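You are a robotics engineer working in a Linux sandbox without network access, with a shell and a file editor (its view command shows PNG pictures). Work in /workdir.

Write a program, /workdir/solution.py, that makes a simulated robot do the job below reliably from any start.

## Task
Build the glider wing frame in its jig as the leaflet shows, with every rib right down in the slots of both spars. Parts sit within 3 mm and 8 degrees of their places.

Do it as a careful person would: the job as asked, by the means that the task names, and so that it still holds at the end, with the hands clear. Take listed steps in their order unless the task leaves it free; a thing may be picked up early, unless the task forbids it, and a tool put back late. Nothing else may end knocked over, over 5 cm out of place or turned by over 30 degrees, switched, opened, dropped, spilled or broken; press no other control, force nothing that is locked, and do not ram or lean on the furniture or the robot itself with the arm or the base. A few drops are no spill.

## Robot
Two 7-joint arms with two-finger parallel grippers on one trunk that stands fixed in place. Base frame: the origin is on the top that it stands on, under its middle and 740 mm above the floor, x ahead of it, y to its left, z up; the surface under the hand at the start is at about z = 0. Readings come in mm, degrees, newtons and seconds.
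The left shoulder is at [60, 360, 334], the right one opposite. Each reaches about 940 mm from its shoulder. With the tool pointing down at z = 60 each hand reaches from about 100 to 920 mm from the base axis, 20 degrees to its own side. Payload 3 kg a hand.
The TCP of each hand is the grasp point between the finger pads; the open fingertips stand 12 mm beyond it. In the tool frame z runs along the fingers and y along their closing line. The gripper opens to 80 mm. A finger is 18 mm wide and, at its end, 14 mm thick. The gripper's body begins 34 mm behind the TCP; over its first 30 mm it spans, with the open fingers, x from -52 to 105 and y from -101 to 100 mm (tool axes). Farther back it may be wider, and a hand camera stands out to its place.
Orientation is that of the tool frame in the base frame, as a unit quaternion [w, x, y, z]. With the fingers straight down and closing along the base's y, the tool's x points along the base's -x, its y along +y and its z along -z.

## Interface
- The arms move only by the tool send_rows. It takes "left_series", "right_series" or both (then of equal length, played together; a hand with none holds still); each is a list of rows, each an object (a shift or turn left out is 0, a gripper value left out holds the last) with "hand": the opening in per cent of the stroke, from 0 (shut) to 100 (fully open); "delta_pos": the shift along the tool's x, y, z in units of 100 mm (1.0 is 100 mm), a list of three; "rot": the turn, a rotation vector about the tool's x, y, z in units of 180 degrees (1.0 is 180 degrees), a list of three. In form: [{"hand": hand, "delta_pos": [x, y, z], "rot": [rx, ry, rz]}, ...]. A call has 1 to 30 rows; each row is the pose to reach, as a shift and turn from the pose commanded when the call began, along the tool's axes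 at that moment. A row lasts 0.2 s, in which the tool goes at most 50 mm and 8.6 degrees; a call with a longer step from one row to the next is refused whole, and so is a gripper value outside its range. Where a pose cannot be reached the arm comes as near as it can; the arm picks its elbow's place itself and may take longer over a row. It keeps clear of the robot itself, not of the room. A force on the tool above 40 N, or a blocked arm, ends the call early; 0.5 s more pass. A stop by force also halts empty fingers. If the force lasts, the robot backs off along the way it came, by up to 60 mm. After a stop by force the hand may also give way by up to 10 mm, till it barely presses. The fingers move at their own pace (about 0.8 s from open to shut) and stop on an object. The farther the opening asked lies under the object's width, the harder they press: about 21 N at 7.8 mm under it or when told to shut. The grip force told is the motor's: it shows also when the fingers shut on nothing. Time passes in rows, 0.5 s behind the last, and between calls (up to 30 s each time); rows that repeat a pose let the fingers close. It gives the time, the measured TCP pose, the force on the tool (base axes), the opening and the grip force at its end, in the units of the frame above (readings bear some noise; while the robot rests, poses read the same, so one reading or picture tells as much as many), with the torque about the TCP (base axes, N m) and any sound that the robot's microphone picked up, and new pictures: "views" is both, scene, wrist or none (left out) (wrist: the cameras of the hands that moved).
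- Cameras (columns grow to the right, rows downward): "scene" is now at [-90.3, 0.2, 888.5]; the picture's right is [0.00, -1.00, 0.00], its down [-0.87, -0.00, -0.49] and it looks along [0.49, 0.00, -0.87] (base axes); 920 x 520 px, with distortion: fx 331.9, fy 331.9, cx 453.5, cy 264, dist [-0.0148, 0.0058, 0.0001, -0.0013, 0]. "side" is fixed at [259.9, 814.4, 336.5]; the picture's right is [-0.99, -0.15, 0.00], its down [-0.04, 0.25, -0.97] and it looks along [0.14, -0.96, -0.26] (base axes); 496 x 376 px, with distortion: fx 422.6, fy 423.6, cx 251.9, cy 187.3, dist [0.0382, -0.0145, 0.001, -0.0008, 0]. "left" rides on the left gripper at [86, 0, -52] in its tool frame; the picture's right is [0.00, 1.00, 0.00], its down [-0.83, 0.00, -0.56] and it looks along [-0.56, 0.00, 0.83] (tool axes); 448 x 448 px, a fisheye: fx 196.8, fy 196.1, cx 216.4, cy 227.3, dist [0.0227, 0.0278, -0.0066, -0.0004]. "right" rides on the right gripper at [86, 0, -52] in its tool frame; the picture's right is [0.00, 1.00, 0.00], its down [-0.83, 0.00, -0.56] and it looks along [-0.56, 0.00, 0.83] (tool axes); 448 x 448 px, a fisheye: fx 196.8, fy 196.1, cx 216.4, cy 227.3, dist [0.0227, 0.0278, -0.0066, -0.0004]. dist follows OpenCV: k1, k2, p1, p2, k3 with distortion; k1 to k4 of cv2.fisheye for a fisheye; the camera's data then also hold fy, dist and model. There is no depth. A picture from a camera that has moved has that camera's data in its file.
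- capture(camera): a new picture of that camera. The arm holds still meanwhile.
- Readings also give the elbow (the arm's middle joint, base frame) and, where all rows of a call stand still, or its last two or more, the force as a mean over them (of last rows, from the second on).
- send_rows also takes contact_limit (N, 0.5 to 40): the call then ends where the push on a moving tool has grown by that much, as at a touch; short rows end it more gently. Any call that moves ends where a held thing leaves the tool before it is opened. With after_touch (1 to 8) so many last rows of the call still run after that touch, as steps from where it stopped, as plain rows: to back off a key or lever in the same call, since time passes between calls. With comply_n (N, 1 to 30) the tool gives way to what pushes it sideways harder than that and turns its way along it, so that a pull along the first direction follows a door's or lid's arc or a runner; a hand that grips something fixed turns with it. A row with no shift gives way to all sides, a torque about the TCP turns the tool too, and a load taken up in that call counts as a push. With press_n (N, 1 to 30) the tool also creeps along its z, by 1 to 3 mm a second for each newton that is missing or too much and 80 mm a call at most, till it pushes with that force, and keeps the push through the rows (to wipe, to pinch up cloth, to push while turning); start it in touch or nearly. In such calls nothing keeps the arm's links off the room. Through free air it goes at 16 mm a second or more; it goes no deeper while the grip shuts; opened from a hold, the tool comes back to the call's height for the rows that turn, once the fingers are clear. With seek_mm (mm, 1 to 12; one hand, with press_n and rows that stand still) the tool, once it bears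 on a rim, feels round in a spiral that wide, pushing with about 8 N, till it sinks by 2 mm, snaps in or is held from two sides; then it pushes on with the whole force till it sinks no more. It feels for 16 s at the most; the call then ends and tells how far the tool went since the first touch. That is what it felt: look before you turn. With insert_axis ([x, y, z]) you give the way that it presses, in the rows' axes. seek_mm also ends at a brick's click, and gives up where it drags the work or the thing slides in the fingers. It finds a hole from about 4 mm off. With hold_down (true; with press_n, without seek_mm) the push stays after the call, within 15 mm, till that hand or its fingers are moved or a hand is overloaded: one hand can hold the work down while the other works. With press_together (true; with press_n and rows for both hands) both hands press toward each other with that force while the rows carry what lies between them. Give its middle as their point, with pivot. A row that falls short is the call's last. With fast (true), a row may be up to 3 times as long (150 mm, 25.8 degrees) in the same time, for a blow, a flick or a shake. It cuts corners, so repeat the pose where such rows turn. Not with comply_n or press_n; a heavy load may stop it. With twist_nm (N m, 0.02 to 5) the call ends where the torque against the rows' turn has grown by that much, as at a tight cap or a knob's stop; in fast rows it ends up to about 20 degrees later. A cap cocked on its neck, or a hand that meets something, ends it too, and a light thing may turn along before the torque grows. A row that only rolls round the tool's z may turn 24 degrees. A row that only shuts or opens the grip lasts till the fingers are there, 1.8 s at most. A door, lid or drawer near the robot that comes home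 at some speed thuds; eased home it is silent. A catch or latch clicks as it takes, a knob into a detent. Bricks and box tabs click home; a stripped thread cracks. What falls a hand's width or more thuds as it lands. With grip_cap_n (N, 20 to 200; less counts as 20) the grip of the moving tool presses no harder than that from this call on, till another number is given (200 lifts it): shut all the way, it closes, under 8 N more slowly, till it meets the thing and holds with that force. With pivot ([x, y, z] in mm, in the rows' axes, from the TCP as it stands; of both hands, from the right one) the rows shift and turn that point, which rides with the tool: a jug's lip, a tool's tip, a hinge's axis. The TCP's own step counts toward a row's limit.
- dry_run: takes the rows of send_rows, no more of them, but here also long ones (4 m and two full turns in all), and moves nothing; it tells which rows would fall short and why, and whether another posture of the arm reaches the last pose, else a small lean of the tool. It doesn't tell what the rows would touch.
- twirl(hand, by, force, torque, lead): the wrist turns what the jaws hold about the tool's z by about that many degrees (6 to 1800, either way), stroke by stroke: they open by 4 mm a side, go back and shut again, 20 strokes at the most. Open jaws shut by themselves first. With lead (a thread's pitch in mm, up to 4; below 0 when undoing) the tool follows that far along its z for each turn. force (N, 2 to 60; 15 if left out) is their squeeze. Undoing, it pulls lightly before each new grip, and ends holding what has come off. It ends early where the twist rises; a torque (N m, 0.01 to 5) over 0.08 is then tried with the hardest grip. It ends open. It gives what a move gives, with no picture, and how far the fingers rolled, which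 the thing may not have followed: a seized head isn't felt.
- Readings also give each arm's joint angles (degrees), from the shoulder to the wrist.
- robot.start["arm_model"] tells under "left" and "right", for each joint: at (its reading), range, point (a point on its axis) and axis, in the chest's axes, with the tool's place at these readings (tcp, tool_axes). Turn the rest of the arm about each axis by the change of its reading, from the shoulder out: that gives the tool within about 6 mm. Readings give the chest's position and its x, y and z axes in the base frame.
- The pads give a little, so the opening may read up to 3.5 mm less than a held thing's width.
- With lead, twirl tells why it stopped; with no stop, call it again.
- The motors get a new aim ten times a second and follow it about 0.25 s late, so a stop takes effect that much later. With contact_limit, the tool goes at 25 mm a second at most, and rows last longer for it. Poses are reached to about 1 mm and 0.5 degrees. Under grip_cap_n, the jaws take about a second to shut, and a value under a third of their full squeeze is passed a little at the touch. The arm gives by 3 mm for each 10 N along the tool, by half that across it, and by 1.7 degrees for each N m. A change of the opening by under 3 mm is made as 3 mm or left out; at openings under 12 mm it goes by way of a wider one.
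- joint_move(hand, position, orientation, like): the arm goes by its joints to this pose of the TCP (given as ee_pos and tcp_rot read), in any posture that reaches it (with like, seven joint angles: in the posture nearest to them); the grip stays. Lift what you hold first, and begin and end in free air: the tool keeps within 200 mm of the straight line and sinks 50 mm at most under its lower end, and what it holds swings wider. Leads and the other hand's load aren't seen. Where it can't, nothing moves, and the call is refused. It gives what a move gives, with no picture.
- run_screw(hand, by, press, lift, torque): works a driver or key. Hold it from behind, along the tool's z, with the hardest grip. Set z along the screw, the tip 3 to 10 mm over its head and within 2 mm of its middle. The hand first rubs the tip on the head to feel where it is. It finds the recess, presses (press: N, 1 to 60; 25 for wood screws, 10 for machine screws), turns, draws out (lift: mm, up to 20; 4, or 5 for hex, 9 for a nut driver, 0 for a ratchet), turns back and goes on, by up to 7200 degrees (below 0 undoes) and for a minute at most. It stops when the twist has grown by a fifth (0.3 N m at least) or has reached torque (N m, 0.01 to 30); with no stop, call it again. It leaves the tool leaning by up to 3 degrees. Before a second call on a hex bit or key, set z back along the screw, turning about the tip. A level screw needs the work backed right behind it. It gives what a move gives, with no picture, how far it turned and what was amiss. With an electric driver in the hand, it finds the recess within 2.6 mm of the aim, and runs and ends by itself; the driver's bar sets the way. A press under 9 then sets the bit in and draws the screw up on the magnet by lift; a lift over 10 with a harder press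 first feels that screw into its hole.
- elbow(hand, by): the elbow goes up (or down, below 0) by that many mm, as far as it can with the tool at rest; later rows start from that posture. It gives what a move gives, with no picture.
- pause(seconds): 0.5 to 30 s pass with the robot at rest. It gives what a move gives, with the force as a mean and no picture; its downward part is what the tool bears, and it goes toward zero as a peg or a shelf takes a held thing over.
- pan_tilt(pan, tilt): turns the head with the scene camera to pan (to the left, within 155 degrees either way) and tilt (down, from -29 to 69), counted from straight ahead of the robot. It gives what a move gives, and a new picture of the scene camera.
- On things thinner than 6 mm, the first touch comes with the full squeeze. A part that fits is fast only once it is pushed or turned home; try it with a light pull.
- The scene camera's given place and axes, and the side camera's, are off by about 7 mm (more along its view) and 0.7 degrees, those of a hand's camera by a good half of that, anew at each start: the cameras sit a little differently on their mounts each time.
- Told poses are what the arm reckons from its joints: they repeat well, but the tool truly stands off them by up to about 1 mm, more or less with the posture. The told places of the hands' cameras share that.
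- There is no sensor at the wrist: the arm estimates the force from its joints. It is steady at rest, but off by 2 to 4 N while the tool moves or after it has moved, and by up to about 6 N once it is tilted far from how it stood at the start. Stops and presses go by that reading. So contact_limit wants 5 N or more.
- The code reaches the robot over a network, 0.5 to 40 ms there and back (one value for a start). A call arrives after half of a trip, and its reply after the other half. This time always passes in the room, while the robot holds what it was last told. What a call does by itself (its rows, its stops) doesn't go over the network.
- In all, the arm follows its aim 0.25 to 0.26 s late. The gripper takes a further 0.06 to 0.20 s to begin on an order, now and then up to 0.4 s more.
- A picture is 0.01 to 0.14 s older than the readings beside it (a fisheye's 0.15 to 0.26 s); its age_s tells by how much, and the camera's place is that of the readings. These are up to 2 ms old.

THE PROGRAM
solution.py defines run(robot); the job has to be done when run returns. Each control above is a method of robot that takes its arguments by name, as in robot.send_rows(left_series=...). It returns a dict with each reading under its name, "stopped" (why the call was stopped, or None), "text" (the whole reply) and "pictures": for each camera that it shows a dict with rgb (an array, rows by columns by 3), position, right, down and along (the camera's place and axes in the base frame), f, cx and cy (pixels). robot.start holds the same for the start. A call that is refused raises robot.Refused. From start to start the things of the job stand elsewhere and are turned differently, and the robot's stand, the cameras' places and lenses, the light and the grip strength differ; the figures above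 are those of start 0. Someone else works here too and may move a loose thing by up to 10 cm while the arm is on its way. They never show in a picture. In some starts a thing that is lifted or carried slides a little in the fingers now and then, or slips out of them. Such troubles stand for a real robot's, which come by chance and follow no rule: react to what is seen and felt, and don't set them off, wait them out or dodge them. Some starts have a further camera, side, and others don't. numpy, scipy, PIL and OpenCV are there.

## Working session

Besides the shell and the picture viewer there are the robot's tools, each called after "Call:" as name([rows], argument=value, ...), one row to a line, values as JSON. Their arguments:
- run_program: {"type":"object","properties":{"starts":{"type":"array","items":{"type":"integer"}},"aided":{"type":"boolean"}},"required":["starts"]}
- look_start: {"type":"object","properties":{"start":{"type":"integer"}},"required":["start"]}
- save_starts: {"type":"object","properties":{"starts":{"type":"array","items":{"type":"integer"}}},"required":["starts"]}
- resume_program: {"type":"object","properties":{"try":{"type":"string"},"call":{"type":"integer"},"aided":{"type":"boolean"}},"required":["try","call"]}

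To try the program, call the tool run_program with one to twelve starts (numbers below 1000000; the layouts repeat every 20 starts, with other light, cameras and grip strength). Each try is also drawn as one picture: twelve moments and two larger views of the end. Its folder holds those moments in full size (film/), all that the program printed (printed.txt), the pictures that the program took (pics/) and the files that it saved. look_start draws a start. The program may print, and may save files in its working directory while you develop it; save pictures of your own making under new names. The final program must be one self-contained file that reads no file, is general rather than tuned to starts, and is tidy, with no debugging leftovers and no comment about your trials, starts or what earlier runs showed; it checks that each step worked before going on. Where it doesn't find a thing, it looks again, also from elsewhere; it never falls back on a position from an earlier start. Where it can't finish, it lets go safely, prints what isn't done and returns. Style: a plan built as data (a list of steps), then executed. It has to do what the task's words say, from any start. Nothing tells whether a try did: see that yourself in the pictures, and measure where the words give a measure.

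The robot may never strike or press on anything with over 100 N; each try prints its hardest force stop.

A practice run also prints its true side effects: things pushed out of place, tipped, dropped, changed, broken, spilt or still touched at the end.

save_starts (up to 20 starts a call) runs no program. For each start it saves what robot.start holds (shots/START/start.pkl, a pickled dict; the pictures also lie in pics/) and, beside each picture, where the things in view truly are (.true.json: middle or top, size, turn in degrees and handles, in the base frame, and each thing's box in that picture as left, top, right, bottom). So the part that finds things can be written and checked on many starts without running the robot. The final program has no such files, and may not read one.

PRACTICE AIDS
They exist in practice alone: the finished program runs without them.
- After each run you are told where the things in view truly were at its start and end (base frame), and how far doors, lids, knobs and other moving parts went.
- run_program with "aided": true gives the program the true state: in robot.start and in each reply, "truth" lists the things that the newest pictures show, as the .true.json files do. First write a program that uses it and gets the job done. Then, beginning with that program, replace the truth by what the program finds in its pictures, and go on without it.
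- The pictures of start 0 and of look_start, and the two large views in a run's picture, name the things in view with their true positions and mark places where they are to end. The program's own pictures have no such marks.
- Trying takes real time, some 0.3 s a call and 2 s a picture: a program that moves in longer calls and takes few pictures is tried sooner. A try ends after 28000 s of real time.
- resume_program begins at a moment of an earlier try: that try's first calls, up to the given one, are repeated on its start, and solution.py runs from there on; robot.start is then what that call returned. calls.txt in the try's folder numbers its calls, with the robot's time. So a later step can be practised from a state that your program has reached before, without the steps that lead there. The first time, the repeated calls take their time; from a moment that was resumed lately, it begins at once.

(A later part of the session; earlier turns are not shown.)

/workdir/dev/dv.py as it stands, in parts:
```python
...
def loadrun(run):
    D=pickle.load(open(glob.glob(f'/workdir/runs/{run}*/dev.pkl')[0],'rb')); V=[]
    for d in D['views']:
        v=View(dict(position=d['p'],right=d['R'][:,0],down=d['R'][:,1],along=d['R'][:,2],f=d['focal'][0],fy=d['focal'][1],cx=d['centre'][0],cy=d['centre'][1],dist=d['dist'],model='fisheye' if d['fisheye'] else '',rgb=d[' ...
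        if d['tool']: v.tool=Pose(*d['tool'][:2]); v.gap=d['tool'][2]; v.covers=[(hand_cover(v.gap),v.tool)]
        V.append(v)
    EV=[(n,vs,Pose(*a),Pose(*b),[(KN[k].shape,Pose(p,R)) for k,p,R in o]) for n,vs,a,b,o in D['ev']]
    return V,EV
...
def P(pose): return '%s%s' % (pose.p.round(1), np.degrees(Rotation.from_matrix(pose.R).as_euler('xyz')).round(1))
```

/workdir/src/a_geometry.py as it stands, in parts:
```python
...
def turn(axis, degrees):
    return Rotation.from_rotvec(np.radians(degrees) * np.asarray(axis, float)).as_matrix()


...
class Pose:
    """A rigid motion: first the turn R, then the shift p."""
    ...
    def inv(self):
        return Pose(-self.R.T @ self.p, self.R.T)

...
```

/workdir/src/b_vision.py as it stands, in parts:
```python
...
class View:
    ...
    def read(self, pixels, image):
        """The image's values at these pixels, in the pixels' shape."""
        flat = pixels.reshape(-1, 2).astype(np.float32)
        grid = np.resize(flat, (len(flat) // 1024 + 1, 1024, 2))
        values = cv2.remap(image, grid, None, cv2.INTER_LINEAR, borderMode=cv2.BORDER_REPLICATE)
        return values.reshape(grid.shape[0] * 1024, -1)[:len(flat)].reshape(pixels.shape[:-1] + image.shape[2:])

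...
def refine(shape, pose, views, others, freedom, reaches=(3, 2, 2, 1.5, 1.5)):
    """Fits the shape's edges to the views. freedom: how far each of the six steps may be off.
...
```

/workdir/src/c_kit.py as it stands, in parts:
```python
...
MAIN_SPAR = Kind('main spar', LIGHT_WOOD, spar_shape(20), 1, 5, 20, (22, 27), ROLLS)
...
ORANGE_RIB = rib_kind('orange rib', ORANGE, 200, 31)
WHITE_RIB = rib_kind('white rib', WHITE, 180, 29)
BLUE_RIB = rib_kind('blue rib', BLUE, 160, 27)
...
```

```bash
cd /workdir; cat dev/log.py; cat dev/dv.py; cat dev/res.py; cat dev/mk.py
```

```text
# ---- dev logging (not part of the final program)
import pickle, time, traceback
np.set_printoptions(suppress=True, precision=2, linewidth=220)
_F = None; _ev = []; _T = [0.0]
def LOG(*a):
    print('%6.1f' % _T[0], *a, file=_F, flush=True)
def _p(pose): return '%s%s' % (pose.p.round(1), np.degrees(Rotation.from_matrix(pose.R).as_euler('xyz')).round(1))
class Spy:
    def __init__(s, robot):
        s.r, s.start, s.Refused, s.known, s.n, s.trace = robot, robot.start, robot.Refused, [], 0, None; s.see(robot.start)
    def see(s, r):
        from scipy.optimize import linear_sum_assignment as lsa
        T = [t for t in (r.get('truth') or []) if any(w in t['name'] for w in ('spar', 'rib', 'tube', 'saddle', 'leaflet', 'carton'))]
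        pairs = {}
        if T and s.known:
            C = np.array([[np.linalg.norm(np.array(t['centre']) - k['centre']) + (1e5 if k['name'] != t['name'] else 0) + 20 * abs(max(k['size']) - max(t['size'])) for k in s.known] for t in T])
            pairs = {i: j for i, j in zip(*lsa(C)) if C[i, j] < 1e4}
        for i, t in enumerate(T):
            if i not in pairs: s.known.append(dict(t)); continue
            k = s.known[pairs[i]]; c = np.array(t['centre'])
            if np.linalg.norm(c - k['centre']) > 2.5 or abs(t['tilt'] - k['tilt']) > 5:
                near = min(np.linalg.norm(c - r[h + '_ee_pos']) for h in ('left', 'right')) if 'left_ee_pos' in r else 0
                if near > 60 or t['tilt'] > 30: LOG('   !! moved', t['name'], k['centre'], k['yaw'], '->', t['centre'], t['yaw'], t['tilt'])
                k.update(t)
    def __getattr__(s, name):
        def f(**kw):
            r = getattr(s.r, name)(**kw); s.n += 1; _T[0] = r.get('t', _T[0]); s.see(r)
            extra = [l for l in r['text'].split('\n') if any(w in l for w in ('leant', 'short', 'sound', 'thud', 'heard', 'left the', 'slid', 'slip', 'click')) and 'truth' not in l]
            if extra or r['stopped']: LOG('   ## call', s.n, r['stopped'], extra)
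            for h in ('left', 'right'):
                if h + '_series' in kw or kw.get('hand') == h: print(s.n, h, r['t'], r[h + '_ee_pos'], r[h + '_tcp_rot'], 'elbow', r[h + '_elbow'], r[h + '_joint angles'], r[h + '_force'], r[h + '_finger_gap'], file=_G)
            if getattr(s, 'trace', None) is not None: s.trace.append(r)
            return r
        return f
def _wrap(owner, name, after):
    old = owner[name] if isinstance(owner, dict) else getattr(owner, name)
    def new(*a, **k):
        out = old(*a, **k); after(out, *a, **k); return out
    owner.__setitem__(name, new) if isinstance(owner, dict) else setattr(owner, name, new)
_views = []
def _keep(v):
    if not any(v is w for w in _views): _views.append(v)
    return [i for i, w in enumerate(_views) if w is v][0]
def _kname(shape): return next((k.name for k in KINDS if shape is k.shape), 'frame')
def _refined(out, shape, pose, views, others, freedom, *a):
    LOG('    refine', _kname(shape), 'v', [_keep(v) for v in views], _p(out[0]), 'step', pose.to(out[0]), 'share %.2f' % out[1])
    _ev.append((_kname(shape), [_keep(v) for v in views], (pose.p, pose.R), (out[0].p, out[0].R), [(_kname(s), p.p, p.R) for s, p in others if _kname(s) != 'frame']))
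_wrap(globals(), 'refine', _refined)
_wrap(globals(), 'fit_lines', lambda out, lines, pose, views, *a: LOG('    lines v', [_keep(v) for v in views], _p(out[0]), 'step', pose.to(out[0]), 'share %.2f' % out[1]))
_wrap(Bench, 'plan_grasp', lambda g, *a, **k: LOG('    grasp', g and (_p(g.tool * Pose(R=turn(Y, 180))), g.opening)))
_wrap(Bench, 'take', lambda o, b, arm, kind, g, **k: LOG('  took', kind.name, 'gap', arm.gap, 'slip', g.held.to(arm.held), 'call', b.robot.n))
_wrap(Bench, 'check', lambda o, b, arm, kind, seat: LOG('  check', kind.name, 'off %.1f' % o))
_wrap(Bench, 'line_up', lambda home, b, arm, *a: LOG('  home', _p(home * Pose(R=turn(Y, 180))), 'gap', arm.gap, 'call', b.robot.n))
_wrap(Bench, 'take_stock', lambda o, b, *a: [LOG('  stock', k.name, [(*p.p[:2].round().tolist(), round(p.yaw)) for p in b.loose[k][:4]]) for k in KINDS if b.missing(k)])
_wrap(Bench, 'find_leaflet', lambda o, b: LOG('  leaflet', _p(b.leaflet)))
_wrap(Arm, 'correct', lambda o, arm, sh: LOG('  bias', arm.bias, 'mount', _p(arm.mount)))
_press = Arm.press
def _press2(arm, home, goal, force):
    arm.robot.trace = tr = []; f0 = arm.push
    try: h = _press(arm, home, goal, force)
    finally: arm.robot.trace = None
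    P = [np.array(r[arm.side + '_ee_pos']) + arm.bias - home.p for r in tr]
    LOG('    press %.0f,%.0f -> %.1f |' % (home.p[0], home.p[1], h), ' '.join('%.1f/%.0f' % (p[2], r[arm.side + '_force'][2] - f0) for p, r in zip(P, tr)), '| xy', P[-2][:2] if len(P) > 1 else '')
    return h
Arm.press = _press2
_init = Trouble.__init__
def _tr(self, text): LOG('TROUBLE', text); _init(self, text)
Trouble.__init__ = _tr
_states = {}
_pp = lambda p: p and (p.p.tolist(), p.R.tolist())
def _state(b, name):
    seats = [a.get('seat') for _, _, a in PLAN]
    return dict(name=name, jig=_pp(b.jig), leaflet=_pp(b.leaflet), head_error=_pp(b.head_error), loose=[[_pp(p) for p in b.loose[k]] for k in KINDS],
        seated=[[i for i, s in enumerate(seats) if s is seat][0] for _, seat in b.seated], emptied=[(_kname(s), _pp(p)) for s, p in b.emptied], last=b.last_arm.side,
        arms=[dict(bias=a.bias.tolist(), mount=_pp(a.mount), aim=_pp(a.aim), rest=a.rest) for a in (b.left, b.right)])
def _restore(S):
    global PLAN
    full = PLAN
    def init(b, robot):
        up = lambda t: t and Pose(*t)
        b.robot, b.jig, b.leaflet, b.head_error = robot, up(S['jig']), up(S['leaflet']), up(S['head_error'])
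        b.loose = {k: [up(p) for p in l] for k, l in zip(KINDS, S['loose'])}
        b.seated = [(full[i][2]['kind'], full[i][2]['seat']) for i in S['seated']]
        b.emptied = [(next(k.shape for k in KINDS if k.name == n), up(p)) for n, p in S['emptied']]
        for side, d in zip(('left', 'right'), S['arms']):
            a = Arm.__new__(Arm); a.robot, a.side, a.sign = robot, side, 1 if side == 'left' else -1
            a.bias, a.mount, a.aim, a.rest, a.kind, a.held, a.source = np.array(d['bias']), up(d['mount']), up(d['aim']), d['rest'], None, None, None
            a.read(robot.start); setattr(b, side, a)
        b.last_arm = getattr(b, S['last'])
    Bench.__init__ = init
    first = [n for n, _, _ in full].index(S['name'])
    PLAN = [(n, s if first <= i < first + S.get('steps', 99) else (lambda b, **k: None), a) for i, (n, s, a) in enumerate(full)]
def _named(name, skill):
    def f(b, **k):
        LOG('STEP', name, 'call', b.robot.n, 'cpu %.0f' % time.process_time()); _states[b.robot.n] = _state(b, name)
        return getattr(b, skill.__name__)(**k)
    return f
_NAMES = {n: getattr(Bench, n) for n in dir(Bench) if callable(getattr(Bench, n))}
def _skill(s):
    return s
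PLAN = [(n, _named(n, s), a) for n, s, a in PLAN]
_run = run
def run(robot):
    global _F, _G
    _F, _G = open('log.txt', 'w'), open('trace.txt', 'w', buffering=1)
    try: _run(Spy(robot))
    except Exception: LOG(traceback.format_exc()); raise
    finally:
        LOG('END cpu %.0f' % time.process_time())
        pickle.dump(dict(states=_states, ev=_ev, views=[dict(rgb=v.rgb, p=v.pose.p, R=v.pose.R, focal=v.focal, centre=v.centre, dist=v.dist, fisheye=v.fisheye,
            tool=(v.covers[0][1].p, v.covers[0][1].R, 2 * (-v.covers[0][0].prisms[0].high[1] + 0.3)) if v.covers else None) for v in _views]), open('dev.pkl', 'wb'))
import sys,glob,pickle; sys.path.insert(0,'/workdir/dev')
import mk
from viz import save
exec(mk.src('f'))
np.set_printoptions(suppress=True,precision=2,linewidth=200)
KN={k.name:k for k in KINDS}
def loadrun(run):
    D=pickle.load(open(glob.glob(f'/workdir/runs/{run}*/dev.pkl')[0],'rb')); V=[]
    for d in D['views']:
        v=View(dict(position=d['p'],right=d['R'][:,0],down=d['R'][:,1],along=d['R'][:,2],f=d['focal'][0],fy=d['focal'][1],cx=d['centre'][0],cy=d['centre'][1],dist=d['dist'],model='fisheye' if d['fisheye'] else '',rgb=d['rgb']))
        if d['tool']: v.tool=Pose(*d['tool'][:2]); v.gap=d['tool'][2]; v.covers=[(hand_cover(v.gap),v.tool)]
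        V.append(v)
    EV=[(n,vs,Pose(*a),Pose(*b),[(KN[k].shape,Pose(p,R)) for k,p,R in o]) for n,vs,a,b,o in D['ev']]
    return V,EV
def draw(v,items=(),k=2,gain=1.0,others=[],im=None,crop=None):
    im=np.clip(cv2.resize(v.rgb if im is None else im,None,fx=k,fy=k,interpolation=cv2.INTER_CUBIC)*gain,0,255).astype(np.uint8)
    for (shape,pose),col in zip(items,[(255,0,0),(0,255,0),(0,255,255),(255,0,255)]*9):
        px,_,_,rim,_=seen_edges(shape,pose,v,others)
        for p in px: cv2.circle(im,tuple(((p+.5)*k-.5).round().astype(int).tolist()),0 if k<3 else 1,col,-1)
    if crop: im=im[crop[0]*k:crop[1]*k,crop[2]*k:crop[3]*k]
    return np.ascontiguousarray(im[::-1,::-1]) if v.fisheye else im
def like(v,paint,masks=[]): return np.repeat((255*v.likeness(paint)*(.25+.75*v.uncovered(masks))+40*(1-v.uncovered(masks)))[...,None],3,2).astype(np.uint8)
def P(pose): return '%s%s' % (pose.p.round(1), np.degrees(Rotation.from_matrix(pose.R).as_euler('xyz')).round(1))
# python dev/res.py RUN CALL [STEPS]: dev build that resumes at the step begun at this call
import sys,glob,pickle,subprocess
subprocess.run(['python','/workdir/dev/mk.py','log.py'])
S=pickle.load(open(glob.glob(f'/workdir/runs/{sys.argv[1]}*/dev.pkl')[0],'rb'))['states'][int(sys.argv[2])]
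if len(sys.argv)>3: S['steps']=int(sys.argv[3])
open('/workdir/solution.py','a').write('\n_restore(%r)\n'%S+''.join(open('/workdir/dev/'+f).read() for f in sys.argv[4:])); print(S['name'])
import glob,sys
def src(upto='z'):
    return ''.join(open(f).read() for f in sorted(glob.glob('/workdir/src/?_*.py')) if f.split('/')[-1][0]<=upto)
if __name__=='__main__':
    s=src()
    if len(sys.argv)>1: s+='\n\n'+''.join(open('/workdir/dev/'+f).read() for f in sys.argv[1:])
    open('/workdir/solution.py','w').write(s.rstrip('\n')+'\n'); print(len(s.split('\n')),'lines')
```

```bash
cd /workdir; grep -n "STEP\|press\|line_up" runs/036_start19/log.txt | cut -c1-200 | sed -n 1,110p
```

```text
1:   0.0 STEP find the jig call 0 cpu 1
3:   1.1 STEP draw the hands back call 1 cpu 1
4:   5.2 STEP find the leaflet call 3 cpu 1
6:   6.3 STEP calibrate the left hand's camera call 4 cpu 2
9:  27.4 STEP calibrate the right hand's camera call 14 cpu 3
12:  47.1 STEP calibrate the head's camera call 24 cpu 4
15:  48.2 STEP measure where the leaflet stands call 25 cpu 4
17:  49.6 STEP find the parts call 26 cpu 6
25:  52.1 STEP rear spar into the jig call 27 cpu 8
36:  84.1     press 316,-56 -> 0.3 | 10.7/0 7.8/0 5.3/0 1.4/1 0.3/3 0.3/12 0.3/14 0.8/1 | xy [ 0.12 -0.19]
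39:  91.2 STEP main spar into the jig call 52 cpu 11
50: 125.2     press 254,-55 -> -0.1 | 10.8/-0 8.3/-1 4.8/-0 1.8/-1 -0.1/4 -0.1/13 -0.1/1 | xy [ 0.1  -0.26]
53: 132.5 STEP right orange rib into both spars call 77 cpu 14
68: 169.9     press 252,-85 -> 8.8 | 19.2/1 17.0/3 15.2/5 13.0/10 10.0/9 9.0/13 8.8/18 8.8/20 8.8/3 | xy [ 0.58 -0.41]
69: 175.2     press 250,-85 -> 8.7 | 8.8/7 8.8/15 8.8/18 8.7/22 8.9/1 | xy [ 1.48 -0.32]
70: 178.7     press 253,-85 -> 6.0 | 8.6/7 6.0/8 6.0/-0 | xy [0.08 0.1 ]
72: 191.3     press 318,-80 -> 3.1 | 11.8/0 8.8/0 6.5/3 6.1/11 3.1/8 4.8/-1 | xy [ 0.01 -0.53]
73: 203.2     press 251,-79 -> 0.6 | 6.2/0 3.0/1 1.1/3 0.9/11 0.9/19 0.6/21 2.5/-0 | xy [ 0.5  -0.35]
74: 214.2     press 318,-80 -> -0.0 | 3.8/1 0.5/1 0.4/8 0.1/15 -0.0/21 1.9/-0 | xy [ 0.21 -0.53]
75: 216.1 STEP left orange rib into both spars call 141 cpu 18
90: 252.0     press 252,-25 -> 11.2 | 20.3/3 18.3/8 15.3/8 12.6/8 11.2/12 11.2/22 11.2/0 | xy [0.19 0.34]
91: 255.4     press 250,-25 -> 11.2 | 11.2/9 11.2/18 11.2/-1 | xy [ 0.99 -0.17]
92: 258.9     press 253,-25 -> 11.2 | 11.2/10 11.2/20 11.2/0 | xy [-1.01 -0.15]
93: 262.3     press 252,-23 -> 11.4 | 11.4/9 11.4/20 11.4/0 | xy [ 0.48 -0.66]
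94: 265.8     press 252,-26 -> 11.2 | 11.2/9 11.2/19 11.2/1 | xy [0.6  0.44]
95: 269.4     press 249,-25 -> 11.1 | 11.1/9 11.1/18 11.1/2 | xy [ 2.09 -0.28]
96: 273.1     press 254,-25 -> 11.2 | 11.2/10 11.2/19 11.2/-2 | xy [-1.81  0.06]
107: 286.7     press 250,-25 -> 4.7 | 18.5/0 16.3/2 13.4/2 10.8/3 10.3/10 6.5/7 4.7/6 4.7/-0 | xy [-0.3  -0.07]
108: 297.7     press 319,-20 -> 3.2 | 11.8/1 8.9/1 5.6/1 3.2/2 5.1/-1 | xy [0.82 0.05]
109: 308.3     press 252,-19 -> 0.7 | 6.6/0 4.5/3 2.8/7 0.8/12 0.7/21 1.8/-0 | xy [0.12 0.43]
110: 319.3     press 319,-20 -> 0.9 | 4.0/-0 1.0/3 0.9/9 0.9/18 0.9/21 2.4/-1 | xy [0.42 0.25]
111: 321.1 STEP right white rib into both spars call 228 cpu 21
128: 358.6     press 252,-145 -> 5.7 | 19.4/0 17.5/4 15.9/7 15.2/10 13.3/14 11.6/15 11.1/14 8.8/14 8.2/17 5.7/14 6.0/1 | xy [ 0.02 -0.51]
131: 373.6     press 318,-140 -> 0.5 | 12.7/-0 9.3/0 7.1/2 5.7/4 3.9/9 3.4/11 0.5/10 2.4/1 | xy [-0.32  0.17]
132: 386.8     press 251,-139 -> -0.3 | 6.0/1 2.7/1 0.9/3 0.3/8 -0.2/16 -0.3/20 -0.3/22 0.8/0 | xy [-0.02 -0.75]
133: 398.1     press 318,-140 -> 0.2 | 1.0/-0 0.6/8 0.3/13 0.2/18 0.2/23 1.9/-1 | xy [-0.02 -0.43]
134: 399.9 STEP left white rib into both spars call 287 cpu 24
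149: 436.9     press 252,34 -> 10.1 | 19.0/2 18.6/10 17.1/13 15.3/13 13.1/13 11.5/13 10.2/16 10.1/19 10.6/1 | xy [0.6  0.03]
151: 441.2     press 251,34 -> 9.9 | 10.1/7 10.0/14 9.9/19 10.2/1 | xy [1.3  0.62]
152: 444.7     press 254,34 -> 9.9 | 10.0/9 9.9/18 10.2/1 | xy [-0.8   0.24]
153: 449.0     press 252,35 -> 9.6 | 10.1/8 9.6/17 9.6/20 10.0/1 | xy [0.19 0.13]
154: 453.6     press 252,32 -> 9.8 | 10.0/4 9.8/13 9.8/19 10.1/-1 | xy [0.51 1.43]
156: 458.1     press 250,34 -> 9.7 | 10.1/5 9.8/13 9.7/18 10.0/-1 | xy [1.7  0.52]
157: 463.6     press 255,34 -> 9.8 | 9.9/7 9.8/15 9.8/18 9.8/23 10.1/-2 | xy [-1.5   0.65]
180: 477.2     press 252,35 -> 10.0 | 19.4/0 16.7/1 13.6/1 10.7/1 10.3/8 10.1/15 10.0/19 10.3/0 | xy [0.26 0.57]
181: 481.6     press 250,35 -> 9.8 | 10.2/7 10.1/13 9.8/19 10.1/1 | xy [1.36 0.46]
183: 486.0     press 253,35 -> 10.0 | 10.2/9 10.1/14 10.0/20 10.3/1 | xy [-0.24  0.48]
184: 490.4     press 252,37 -> 10.0 | 10.1/8 10.1/14 10.0/20 10.3/0 | xy [ 0.75 -0.63]
185: 494.7     press 252,34 -> 9.8 | 10.0/7 9.9/13 9.8/18 10.1/0 | xy [0.67 0.67]
186: 499.3     press 249,35 -> 10.0 | 10.2/7 10.1/12 10.0/19 10.5/-0 | xy [2.26 0.55]
187: 503.9     press 255,35 -> 9.7 | 9.9/7 9.8/15 9.7/21 10.1/0 | xy [-1.44  0.59]
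212: 517.7     press 250,35 -> 10.6 | 19.0/0 16.9/1 13.5/1 11.7/4 10.7/10 10.7/16 10.6/19 11.1/-1 | xy [0.83 0.64]
213: 522.1     press 248,35 -> 10.6 | 10.8/5 10.7/13 10.6/19 10.9/2 | xy [2.33 0.43]
214: 526.5     press 251,35 -> 10.6 | 10.8/8 10.7/14 10.6/20 10.9/1 | xy [0.13 0.45]
215: 530.8     press 250,36 -> 10.6 | 10.8/8 10.7/14 10.6/20 10.9/1 | xy [ 0.72 -0.56]
216: 536.1     press 250,33 -> 10.7 | 10.9/4 10.8/12 10.7/18 10.7/21 11.4/-1 | xy [0.74 1.24]
217: 542.5     press 247,35 -> 5.4 | 11.2/5 10.2/9 8.2/13 7.3/14 5.4/14 5.7/0 | xy [1.73 0.52]
218: 556.3     press 319,40 -> 2.3 | 12.9/1 9.6/1 7.4/3 6.0/8 3.3/5 2.3/6 3.8/-2 | xy [ 1.95 -0.15]
219: 566.9     press 252,41 -> 1.2 | 5.9/-0 3.7/0 1.8/4 1.3/11 1.2/20 3.2/0 | xy [-0.26  0.43]
220: 576.8     press 319,40 -> 0.6 | 2.4/1 2.1/8 0.7/12 0.6/20 2.5/-1 | xy [0.45 0.15]
221: 578.6 STEP right blue rib into both spars call 454 cpu 28
236: 617.3     press 252,-205 -> 8.1 | 20.0/0 16.8/3 14.9/5 13.6/8 12.5/12 10.3/11 8.4/14 8.4/17 8.1/18 8.4/2 | xy [ 0.65 -0.99]
237: 623.3     press 251,-205 -> 5.2 | 8.2/6 8.4/10 8.2/16 5.2/12 6.1/-1 | xy [ 0.55 -0.6 ]
238: 635.8     press 317,-200 -> 2.1 | 12.8/-0 9.8/0 6.5/-1 4.5/1 2.1/1 3.9/-1 | xy [ 0.36 -0.03]
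239: 649.1     press 250,-199 -> -0.2 | 5.9/2 3.8/3 3.4/10 0.3/8 0.2/15 0.2/20 -0.2/22 1.0/1 | xy [ 0.36 -1.45]
240: 661.6     press 317,-200 -> 0.1 | 2.9/0 0.4/2 0.3/9 0.2/16 0.1/18 0.1/22 1.7/0 | xy [ 0.36 -0.83]
241: 663.5 STEP left blue rib into both spars call 517 cpu 31
256: 699.6     press 251,95 -> 9.7 | 19.6/-1 17.9/2 16.9/7 15.5/12 13.8/11 11.2/11 9.9/16 9.7/18 10.1/0 | xy [0.06 0.8 ]
257: 704.9     press 250,95 -> 5.8 | 10.1/5 10.0/13 7.1/12 5.8/13 6.6/1 | xy [0.66 0.79]
261: 719.9     press 319,100 -> 2.4 | 13.0/-1 9.9/-0 7.8/3 5.6/4 4.2/8 3.2/8 2.4/9 4.7/-0 | xy [1.27 0.86]
264: 730.5     press 252,101 -> 1.4 | 5.8/0 3.8/3 2.8/8 2.0/13 1.4/27 3.1/-0 | xy [0.37 0.83]
265: 741.8     press 319,100 -> 0.6 | 2.9/0 1.0/4 0.8/11 0.7/18 0.6/21 2.4/-1 | xy [-0.23  0.86]
266: 753.9     press 252,101 -> 0.7 | 1.5/0 0.9/8 0.8/15 0.8/24 0.7/25 0.7/31 1.8/0 | xy [0.27 0.93]
268: 766.4     press 319,100 -> 0.5 | 0.9/0 0.7/8 0.7/14 0.6/22 0.5/27 0.5/30 2.4/0 | xy [0.57 0.56]
269: 768.3 STEP every rib right down call 598 cpu 34
270: 786.5     press 250,-199 -> 0.1 | 4.3/-1 1.9/2 1.5/8 1.1/12 0.2/16 0.1/21 2.1/-1 | xy [ 0.06 -1.15]
271: 798.2     press 317,-200 -> 0.1 | 4.8/0 1.5/0 0.4/5 0.2/12 0.1/18 0.1/20 2.1/-2 | xy [ 0.16 -0.33]
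273: 808.7     press 251,-139 -> 0.2 | 4.3/1 1.5/1 0.4/5 0.2/12 0.2/1 1.9/-0 | xy [ 0.48 -1.35]
274: 820.6     press 318,-140 -> 0.0 | 4.6/0 1.6/-1 0.2/4 0.0/12 0.0/18 0.0/20 2.2/-1 | xy [ 0.38 -0.73]
275: 831.8     press 251,-79 -> -0.1 | 3.8/0 0.8/3 0.4/8 -0.1/14 -0.1/22 1.7/0 | xy [-0.1  -0.65]
276: 843.5     press 318,-80 -> -0.0 | 4.1/-1 1.2/1 0.1/5 -0.0/12 -0.0/20 -0.0/23 2.0/-0 | xy [ 0.21 -0.63]
277: 854.5     press 252,-19 -> 0.2 | 3.6/2 1.5/1 0.4/7 0.2/16 0.2/22 1.9/1 | xy [ 0.03 -0.95]
278: 864.9     press 319,-20 -> 0.1 | 3.5/0 1.4/-0 0.2/5 0.1/13 0.1/21 1.7/-1 | xy [ 0.23 -0.63]
279: 875.9     press 252,41 -> -0.1 | 4.8/0 1.7/0 0.1/4 0.0/14 -0.1/20 1.8/-0 | xy [ 0.35 -0.95]
280: 887.7     press 319,40 -> -0.2 | 4.8/1 1.7/-0 0.0/4 -0.1/14 -0.2/20 -0.2/22 1.6/-1 | xy [ 0.15 -0.33]
281: 898.8     press 252,101 -> 0.2 | 4.0/1 0.6/4 0.5/6 0.2/15 0.3/22 1.4/-1 | xy [ 0.57 -0.75]
282: 909.2     press 319,100 -> 0.0 | 3.6/0 0.5/-0 0.1/6 0.0/14 0.0/24 1.7/-0 | xy [ 0.27 -0.43]
283: 910.9 STEP carbon tube into the notches call 719 cpu 35
295: 942.9     press 277,-55 -> -0.2 | 13.1/-2 10.2/-2 7.1/-1 4.3/0 1.0/-1 -0.2/4 -0.2/11 -0.2/15 -0.2/-0 | xy [ 0.3  -0.23]
298: 950.1 STEP servo saddle astride the rear spar call 746 cpu 37
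328: 984.0 STEP servo saddle astride the rear spar call 762 cpu 40
357:1003.2 STEP servo saddle astride the rear spar call 771 cpu 44
392:1056.8     press 316,-55 -> 25.1 | 26.4/11 25.6/18 25.1/21 25.5/3 | xy [1.85 0.1 ]
393:1064.1     press 315,-55 -> 21.4 | 25.6/6 24.8/16 24.4/18 23.5/18 22.5/19 21.4/22 22.3/-2 | xy [ 1.95 -0.71]
394:1068.4     press 318,-55 -> 21.1 | 21.6/7 21.3/18 21.1/21 21.7/-1 | xy [1.55 0.11]
395:1073.0     press 316,-53 -> 20.7 | 21.8/5 21.5/15 20.7/20 21.2/-2 | xy [ 1.94 -0.3 ]
396:1078.7     press 316,-56 -> 19.1 | 21.1/6 20.6/16 20.1/20 19.1/22 19.5/1 | xy [ 1.76 -0.6 ]
397:1084.3     press 314,-55 -> 18.7 | 20.8/3 20.5/12 19.0/20 18.7/22 19.2/-5 | xy [ 1.55 -0.22]
398:1088.9     press 319,-55 -> 18.0 | 18.2/9 18.0/19 18.0/22 18.3/2 | xy [ 1.45 -0.09]
403:1107.2     press 316,-57 -> -0.4 | 24.6/-1 21.7/-1 18.5/-0 15.4/0 12.5/1 9.4/1 6.8/1 3.5/0 1.0/-0 0.3/4 -0.1/8 -0.4/21 0.1/0 | xy [0.69 1.26]
406:1113.3 STEP hands clear call 856 cpu 49
```

```bash
cd /workdir; awk '$3>470 && $3<545' runs/036_start19/trace.txt | grep right | python -c "
import sys,re
for l in sys.stdin:
    g=re.findall(r'\[[^\]]*\]',l); w=l.split()
    print(w[0],w[2],g[0],g[-1])
"; sed -n 150,217p runs/036_start19/log.txt | cut -c1-200
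```

```text
345 470.1 [253.3, 35.3, 61.0] [0.4, 2.1, 2.1]
346 471.1 [252.7, 35.5, 58.3] [0.8, 2.0, 2.3]
347 472.0 [253.2, 35.7, 55.6] [3.7, 1.9, 3.2]
348 472.9 [253.0, 35.7, 52.5] [3.6, 1.7, 3.5]
349 473.8 [252.8, 35.8, 49.6] [3.9, 1.3, 3.1]
350 474.7 [252.8, 35.8, 49.2] [2.6, 1.0, 9.9]
351 475.6 [252.9, 36.2, 49.0] [0.6, -1.3, 17.4]
352 476.5 [253.0, 36.2, 48.9] [-0.1, -2.3, 21.2]
353 477.2 [253.0, 36.2, 49.2] [0.8, 1.5, 2.3]
354 478.2 [252.9, 35.6, 49.3] [3.7, 2.4, 1.3]
355 479.1 [252.7, 35.8, 49.1] [5.0, 1.3, 8.6]
356 480.0 [252.8, 36.0, 49.0] [3.8, 0.1, 14.1]
357 480.9 [252.6, 36.1, 48.7] [2.3, -1.5, 20.0]
358 481.6 [252.8, 36.1, 49.0] [1.5, 1.3, 2.6]
359 482.5 [253.8, 36.0, 49.2] [-0.3, 1.8, 1.8]
360 483.4 [253.9, 36.1, 49.1] [-4.3, 0.1, 10.4]
361 484.4 [254.0, 36.0, 49.0] [-5.1, 0.0, 16.0]
362 485.3 [254.0, 36.1, 48.9] [-6.4, -1.4, 21.8]
363 486.0 [253.9, 36.0, 49.2] [-0.5, 0.9, 2.7]
364 486.9 [253.5, 36.2, 49.2] [1.8, -1.9, 2.3]
365 487.8 [253.5, 36.4, 49.0] [0.7, -5.0, 10.7]
366 488.7 [253.6, 36.4, 49.0] [-0.5, -6.9, 16.6]
367 489.6 [253.5, 36.5, 48.9] [0.7, -8.8, 22.0]
368 490.4 [253.6, 36.1, 49.2] [0.5, 0.5, 2.6]
369 491.3 [253.3, 34.6, 49.0] [0.8, 3.8, 2.2]
370 492.2 [253.3, 34.6, 48.9] [2.0, 3.0, 9.6]
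371 493.1 [253.3, 34.9, 48.8] [0.7, 1.0, 15.2]
372 494.0 [253.4, 34.8, 48.7] [0.2, 1.9, 20.4]
373 494.7 [253.5, 34.8, 49.0] [0.7, 2.4, 2.4]
374 495.9 [252.5, 34.9, 49.2] [8.1, 1.3, 1.0]
375 496.8 [252.3, 35.4, 49.1] [10.0, -0.7, 7.8]
376 497.7 [252.2, 35.7, 49.0] [8.9, -2.5, 13.1]
377 498.6 [252.2, 36.2, 48.9] [7.6, -4.3, 19.6]
378 499.3 [252.6, 36.0, 49.4] [2.2, 1.6, 0.7]
379 500.4 [253.7, 36.0, 49.0] [-4.0, 1.4, 2.1]
380 501.3 [253.9, 36.1, 48.8] [-8.0, -0.2, 8.8]
381 502.2 [254.0, 36.1, 48.7] [-9.7, 0.0, 16.8]
382 503.2 [254.1, 36.2, 48.6] [-11.0, -1.7, 22.7]
383 503.9 [253.7, 36.2, 49.0] [0.5, 0.9, 2.2]
384 506.0 [252.7, 35.5, 89.2] [-2.3, 2.1, 1.9]
385 506.7 [252.8, 35.5, 91.6] [-2.2, 2.1, 2.4]
386 508.2 [252.9, 36.5, 66.8] [-0.2, 1.3, 2.5]
387 509.1 [253.0, 36.4, 67.0] [-0.2, 1.4, 2.7]
388 510.6 [250.4, 35.0, 59.9] [1.6, 0.5, 2.5]
389 511.5 [250.7, 35.1, 57.1] [1.8, 0.7, 2.8]
390 512.5 [251.3, 36.1, 55.0] [3.6, -0.3, 3.2]
391 513.4 [251.4, 35.7, 51.6] [5.5, 0.2, 3.1]
392 514.3 [251.5, 35.3, 49.8] [5.4, 0.1, 6.4]
393 515.2 [251.6, 35.6, 48.8] [4.4, -0.3, 12.7]
394 516.1 [251.6, 35.8, 48.8] [5.1, -2.0, 19.0]
395 517.0 [251.6, 36.1, 48.7] [4.5, -2.4, 21.6]
396 517.7 [251.7, 36.1, 49.2] [3.6, 1.4, 1.6]
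397 518.6 [251.4, 35.6, 49.5] [7.2, 2.1, 2.1]
398 519.6 [251.6, 35.5, 48.9] [8.5, 1.1, 7.4]
399 520.5 [251.6, 35.7, 48.8] [7.2, -0.8, 14.7]
400 521.4 [251.6, 35.9, 48.7] [5.9, -2.6, 20.8]
401 522.1 [251.9, 35.7, 49.0] [2.8, 0.7, 3.8]
402 523.0 [251.9, 35.7, 49.0] [2.4, 0.4, 3.6]
403 523.9 [252.3, 35.7, 48.9] [0.6, -0.2, 11.7]
404 524.8 [252.3, 35.7, 48.8] [-0.4, -0.5, 17.1]
405 525.8 [252.4, 35.9, 48.7] [-1.5, -1.9, 23.1]
406 526.5 [252.3, 36.0, 49.0] [1.6, 1.0, 4.2]
407 527.4 [251.6, 36.2, 49.0] [3.8, -1.5, 3.6]
408 528.3 [251.5, 36.3, 48.9] [4.7, -4.5, 11.4]
409 529.2 [251.5, 36.4, 48.8] [3.4, -6.3, 17.3]
410 530.1 [251.5, 36.4, 48.7] [2.3, -8.3, 23.2]
411 530.8 [251.6, 36.1, 49.0] [2.6, -0.6, 4.7]
412 531.7 [251.5, 35.0, 49.3] [4.8, 2.1, 2.4]
413 532.7 [251.6, 35.0, 49.0] [4.0, 1.3, 6.7]
414 533.6 [251.6, 34.9, 48.9] [2.2, 1.0, 14.9]
415 534.5 [251.5, 35.0, 48.8] [3.4, -0.8, 20.2]
416 535.4 [251.5, 35.2, 48.8] [2.8, -1.3, 23.0]
417 536.1 [251.7, 35.3, 49.5] [2.5, 0.6, 1.6]
418 537.2 [251.0, 35.5, 49.8] [9.5, -0.5, 2.0]
419 538.1 [250.9, 35.7, 49.3] [10.2, -0.4, 6.8]
420 539.1 [250.6, 35.6, 48.3] [8.2, -1.7, 11.4]
421 540.0 [249.4, 35.9, 46.3] [6.2, -2.7, 15.1]
422 540.9 [249.5, 36.1, 45.4] [5.3, -2.8, 15.9]
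423 541.8 [249.7, 36.0, 43.5] [4.9, -0.9, 16.1]
424 542.5 [249.9, 36.0, 43.8] [3.5, 0.2, 2.1]
425 544.0 [249.1, 36.1, 43.8] [0.7, 0.2, 1.5]
 438.7    !! moved wing rib [296.0, -25.0, 24.0] -90.0 -> [294.0, -25.0, 26.0] -90.0 1
 441.2     press 251,34 -> 9.9 | 10.1/7 10.0/14 9.9/19 10.2/1 | xy [1.3  0.62]
 444.7     press 254,34 -> 9.9 | 10.0/9 9.9/18 10.2/1 | xy [-0.8   0.24]
 449.0     press 252,35 -> 9.6 | 10.1/8 9.6/17 9.6/20 10.0/1 | xy [0.19 0.13]
 453.6     press 252,32 -> 9.8 | 10.0/4 9.8/13 9.8/19 10.1/-1 | xy [0.51 1.43]
 455.6    !! moved main spar [256.0, -55.0, 19.0] -90.0 -> [255.0, -56.0, 19.0] -90.0 0
 458.1     press 250,34 -> 9.7 | 10.1/5 9.8/13 9.7/18 10.0/-1 | xy [1.7  0.52]
 463.6     press 255,34 -> 9.8 | 9.9/7 9.8/15 9.8/18 9.8/23 10.1/-2 | xy [-1.5   0.65]
 465.7    !! moved main spar [255.0, -56.0, 19.0] -90.0 -> [255.0, -56.0, 53.0] -90.0 4
 465.7    !! moved wing rib [295.0, -85.0, 26.0] -90.0 -> [295.0, -86.0, 59.0] -90.0 4
 465.7    !! moved wing rib [291.0, -145.0, 24.0] -90.0 -> [291.0, -146.0, 50.0] -90.0 2
 465.7    !! moved wing rib [294.0, -25.0, 26.0] -90.0 -> [295.0, -26.0, 61.0] -90.0 4
 466.4    !! moved wing rib [295.0, -26.0, 61.0] -90.0 -> [294.0, -25.0, 64.0] -90.0 4
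 468.0    !! moved main spar [255.0, -56.0, 53.0] -90.0 -> [255.0, -54.0, 32.0] -90.0 3
 468.0    !! moved wing rib [295.0, -86.0, 59.0] -90.0 -> [294.0, -84.0, 38.0] -90.0 3
 468.0    !! moved wing rib [291.0, -146.0, 50.0] -90.0 -> [291.0, -144.0, 31.0] -90.0 2
 468.0    !! moved wing rib [294.0, -25.0, 64.0] -90.0 -> [294.0, -24.0, 40.0] -90.0 3
 468.9     refine white rib v [31] [254.3  34.6  37.1][-0.  -5.9 -0.6] step [-0.04  0.04  0.06 -0.02 -0.07 -0.33] share 0.74
 468.9     refine white rib v [31] [257.2  34.5  37.7][-0.1 -9.9 -0.4] step [-0.1   0.   -0.05 -0.02  0.18 -0.13] share 0.77
 468.9     refine frame v [31] [254.  -55.3   9.1][ 0.   0.  -0.4] step [-0.24 -0.39  0.07  0.   -0.   -0.08] share 0.19
 468.9   home [251.8  35.1  39. ][-0.3  8.2  0.2] gap 5.6 call 344
 470.1    !! moved main spar [255.0, -54.0, 32.0] -90.0 -> [255.0, -55.0, 27.0] -90.0 3
 470.1    !! moved wing rib [294.0, -84.0, 38.0] -90.0 -> [295.0, -85.0, 33.0] -90.0 3
 470.1    !! moved wing rib [291.0, -144.0, 31.0] -90.0 -> [291.0, -145.0, 26.0] -90.0 2
 470.1    !! moved wing rib [294.0, -24.0, 40.0] -90.0 -> [295.0, -25.0, 35.0] -90.0 3
 472.0    !! moved main spar [255.0, -55.0, 27.0] -90.0 -> [255.0, -55.0, 23.0] -90.0 2
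 472.0    !! moved wing rib [295.0, -85.0, 33.0] -90.0 -> [294.0, -85.0, 30.0] -90.0 2
 472.0    !! moved wing rib [295.0, -25.0, 35.0] -90.0 -> [294.0, -25.0, 31.0] -90.0 2
 473.8    !! moved main spar [255.0, -55.0, 23.0] -90.0 -> [255.0, -55.0, 19.0] -90.0 0
 473.8    !! moved wing rib [294.0, -25.0, 31.0] -90.0 -> [294.0, -25.0, 27.0] -90.0 2
 477.2     press 252,35 -> 10.0 | 19.4/0 16.7/1 13.6/1 10.7/1 10.3/8 10.1/15 10.0/19 10.3/0 | xy [0.26 0.57]
 481.6     press 250,35 -> 9.8 | 10.2/7 10.1/13 9.8/19 10.1/1 | xy [1.36 0.46]
 483.4    !! moved wing rib [294.0, -85.0, 30.0] -90.0 -> [295.0, -85.0, 27.0] -90.0 2
 486.0     press 253,35 -> 10.0 | 10.2/9 10.1/14 10.0/20 10.3/1 | xy [-0.24  0.48]
 490.4     press 252,37 -> 10.0 | 10.1/8 10.1/14 10.0/20 10.3/0 | xy [ 0.75 -0.63]
 494.7     press 252,34 -> 9.8 | 10.0/7 9.9/13 9.8/18 10.1/0 | xy [0.67 0.67]
 499.3     press 249,35 -> 10.0 | 10.2/7 10.1/12 10.0/19 10.5/-0 | xy [2.26 0.55]
 503.9     press 255,35 -> 9.7 | 9.9/7 9.8/15 9.7/21 10.1/0 | xy [-1.44  0.59]
 506.0    !! moved main spar [255.0, -55.0, 19.0] -90.0 -> [255.0, -55.0, 55.0] -90.0 3
 506.0    !! moved wing rib [295.0, -85.0, 27.0] -90.0 -> [294.0, -85.0, 62.0] -90.0 4
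 506.0    !! moved wing rib [291.0, -145.0, 26.0] -90.0 -> [291.0, -145.0, 55.0] -90.0 2
 506.0    !! moved wing rib [294.0, -25.0, 27.0] -90.0 -> [294.0, -25.0, 63.0] -90.0 3
 508.2    !! moved main spar [255.0, -55.0, 55.0] -90.0 -> [255.0, -53.0, 31.0] -90.0 4
 508.2    !! moved wing rib [294.0, -85.0, 62.0] -90.0 -> [294.0, -84.0, 38.0] -90.0 4
 508.2    !! moved wing rib [291.0, -145.0, 55.0] -90.0 -> [291.0, -144.0, 30.0] -90.0 3
 508.2    !! moved wing rib [294.0, -25.0, 63.0] -90.0 -> [295.0, -24.0, 39.0] -90.0 4
 509.1     refine white rib v [32] [255.3  35.5  37.5][ 0.1 -6.  -0.7] step [ 0.43 -0.08  0.34  0.   -0.03 -0.14] share 0.82
 509.1     refine white rib v [32] [255.9  35.4  37.7][ 0.1 -3.9 -0.7] step [-0.17 -0.11 -0.29 -0.01  0.14 -0.21] share 0.90
 509.1     refine frame v [32] [254.  -55.5   9. ][ 0.   0.  -0.5] step [-0.29 -0.67  0.    0.   -0.   -0.12] share 0.23
 509.1   home [249.9  34.9  38.2][-0.3  6.2  0.3] gap 5.6 call 387
 510.6    !! moved main spar [255.0, -53.0, 31.0] -90.0 -> [254.0, -55.0, 26.0] -90.0 4
 510.6    !! moved wing rib [294.0, -84.0, 38.0] -90.0 -> [293.0, -86.0, 35.0] -90.0 5
 510.6    !! moved wing rib [295.0, -24.0, 39.0] -90.0 -> [293.0, -26.0, 35.0] -90.0 4
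 512.5    !! moved main spar [254.0, -55.0, 26.0] -90.0 -> [254.0, -54.0, 23.0] -90.0 3
 512.5    !! moved wing rib [293.0, -86.0, 35.0] -90.0 -> [293.0, -85.0, 32.0] -90.0 5
 512.5    !! moved wing rib [291.0, -144.0, 30.0] -90.0 -> [290.0, -144.0, 27.0] -90.0 3
 512.5    !! moved wing rib [293.0, -26.0, 35.0] -90.0 -> [294.0, -25.0, 32.0] -90.0 3
 513.4    !! moved wing rib [294.0, -25.0, 32.0] -90.0 -> [294.0, -25.0, 29.0] -90.0 3
 514.3    !! moved main spar [254.0, -54.0, 23.0] -90.0 -> [254.0, -55.0, 20.0] -90.0 3
 515.2    !! moved wing rib [293.0, -85.0, 32.0] -90.0 -> [294.0, -85.0, 28.0] -90.0 3
 515.2    !! moved wing rib [290.0, -144.0, 27.0] -90.0 -> [291.0, -145.0, 24.0] -90.0 1
 515.2    !! moved wing rib [294.0, -25.0, 29.0] -90.0 -> [294.0, -25.0, 26.0] -90.0 1
 517.7     press 250,35 -> 10.6 | 19.0/0 16.9/1 13.5/1 11.7/4 10.7/10 10.7/16 10.6/19 11.1/-1 | xy [0.83 0.64]
 522.1     press 248,35 -> 10.6 | 10.8/5 10.7/13 10.6/19 10.9/2 | xy [2.33 0.43]
 526.5     press 251,35 -> 10.6 | 10.8/8 10.7/14 10.6/20 10.9/1 | xy [0.13 0.45]
 530.8     press 250,36 -> 10.6 | 10.8/8 10.7/14 10.6/20 10.9/1 | xy [ 0.72 -0.56]
 536.1     press 250,33 -> 10.7 | 10.9/4 10.8/12 10.7/18 10.7/21 11.4/-1 | xy [0.74 1.24]
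 542.5     press 247,35 -> 5.4 | 11.2/5 10.2/9 8.2/13 7.3/14 5.4/14 5.7/0 | xy [1.73 0.52]
```

```bash
cd /workdir/dev; cat > t8.py <<'EOF'
from dv import *
import re
def along_span(x, z): return Pose((x, 0, z), turn(Z, 90))
for run in sys.argv[1:]:
    V,EV=loadrun(run); L=open(glob.glob(f'/workdir/runs/{run}*/log.txt')[0]).read().split('\n')
    for i,(n,vs,a,b,o) in enumerate(EV):
        if n=='frame' and o and o[0][0] in (ORANGE_RIB.shape,WHITE_RIB.shape,BLUE_RIB.shape):
            v=V[vs[0]]; rib=o[0]
            k=[j for j,l in enumerate(L) if 'refine frame v [%d]'%vs[0] in l][0]
            pr=[]
            for l in L[k+1:]:
                if 'refine' in l or 'STEP' in l: break
                m=re.search(r'press (\d+),(-?\d+) -> ([\d.-]+) .*xy \[ *([\d.-]+)',l)
                if m and int(m[1])<300: pr.append('%s(%s)'%(m[3],m[4]))
                if m and float(m[3])<6.8: break
            others=EV[i-1][4]
            sp,s2=refine(MAIN_SPAR.shape,b*along_span(0,0),[v],[rib]+[q for q in others if q[0] is not MAIN_SPAR.shape],(0.5,1,0.1,1.5,0.1,0.2))
            y=b.inv()(rib[1].p)[1]
            jp=b((0,y,10)); q=sp((y,0,10))
            print(run,'y %4.0f'%y,'jig x %.1f joined %.1f spar %.1f tilt %.1f sh %.2f | d %.1f'%(a((0,y,10))[0],jp[0],q[0],np.degrees(sp.R[0,2]),s2,q[0]-jp[0]),'rib',P(rib[1]),' '.join(pr))
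EOF
python t8.py 035_start0 035_start8 036_start1/ 036_start12 036_start14 036_start19 2>&1 | sed 's/03._start//'
```

```text
0 y  -29 jig x 254.4 joined 254.5 spar 254.5 tilt 0.1 sh 0.86 | d -0.0 rib [254.1 -83.9  36.6][-0.2 -3.8 -0.1] 5.7(0.14)
0 y   31 jig x 254.4 joined 255.2 spar 255.2 tilt 0.3 sh 0.85 | d -0.0 rib [255.6 -25.1  38.2][ 0.  -3.6  0. ] 6.0(0.11)
0 y  -90 jig x 254.4 joined 255.3 spar 255.3 tilt 0.5 sh 0.85 | d 0.0 rib [ 254.7 -144.8   37.2][-0.1 -3.6  0.2] 8.6(0.6) 8.6(-0.7) 8.4(0.6) 8.3(0.5) 8.2(0.4) 8.3(-1.5) 8.2(1.6)
0 y  -91 jig x 254.4 joined 254.9 spar 254.8 tilt 0.1 sh 0.86 | d -0.1 rib [ 254.3 -145.4   37.9][-0.1 -3.5  0.2] 5.8(-0.26)
0 y   91 jig x 254.5 joined 254.9 spar 254.9 tilt 0.2 sh 0.88 | d -0.0 rib [255.   35.3  38.2][-0.  -3.4 -0. ] 5.5(0.26)
0 y -150 jig x 254.4 joined 255.6 spar 255.5 tilt 0.4 sh 0.85 | d -0.1 rib [ 254.  -204.8   37. ][-0.3 -3.5 -0.1] 8.4(0.17) 8.4(-0.73) 5.8(0.17)
0 y  151 jig x 254.5 joined 255.4 spar 255.5 tilt 1.0 sh 0.83 | d 0.1 rib [255.3  95.4  36.3][-0.3 -3.7 -0.3] 5.5(0.15)
8 y  -29 jig x 255.1 joined 255.5 spar 255.5 tilt 0.3 sh 0.86 | d -0.0 rib [ 254.4 -134.5   36.3][-0.2 -3.5  0.1] 5.5(0.48)
8 y   31 jig x 255.0 joined 256.0 spar 256.0 tilt 0.2 sh 0.82 | d -0.0 rib [257.  -74.9  37.4][-0.  -3.7 -0.2] 6.0(-0.08)
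8 y  -90 jig x 255.2 joined 256.3 spar 256.2 tilt 1.1 sh 0.89 | d -0.1 rib [ 253.5 -194.8   38.4][-0.1 -1.6  0.3] 11.0(0.16) 11.1(-0.84) 4.4(-0.44)
8 y   90 jig x 254.9 joined 256.1 spar 256.1 tilt 0.4 sh 0.81 | d 0.0 rib [254.  -15.6  37.4][0.  3.4 0.1] 10.1(0.11) 9.9(-0.79) 5.3(0.01)
8 y -150 jig x 255.3 joined 255.9 spar 255.9 tilt 0.3 sh 0.89 | d 0.0 rib [ 255.1 -255.2   37. ][-0.1 -3.6  0.2] 5.6(0.29)
8 y  150 jig x 254.8 joined 256.5 spar 256.7 tilt 0.4 sh 0.84 | d 0.2 rib [255.   44.7  38. ][ 0.1 -3.5 -0.1] 9.2(0.47) 9.2(-0.23) 8.7(0.67) 8.7(0.37) 8.6(0.27) 8.5(-1.63) 8.3(1.47)
8 y  151 jig x 254.8 joined 256.0 spar 256.4 tilt 0.3 sh 0.19 | d 0.3 rib [254.8  44.4  36.6][-0.  -3.6  0.2] 8.7(0.29) 8.6(-0.41) 8.4(0.59) 4.1(-0.2)
Traceback (most recent call last):
  File "/workdir/dev/t8.py", line 5, in <module>
    V,EV=loadrun(run); L=open(glob.glob(f'/workdir/runs/{run}*/log.txt')[0]).read().split('\n')
         ~~~~~~~^^^^^
  File "/workdir/dev/dv.py", line 8, in loadrun
    D=pickle.load(open(glob.glob(f'/workdir/runs/{run}*/dev.pkl')[0],'rb')); V=[]
                       ~~~~~~~~~~~~~~~~~~~~~~~~~~~~~~~~~~~~~~~~~~^^^
IndexError: list index out of range
```

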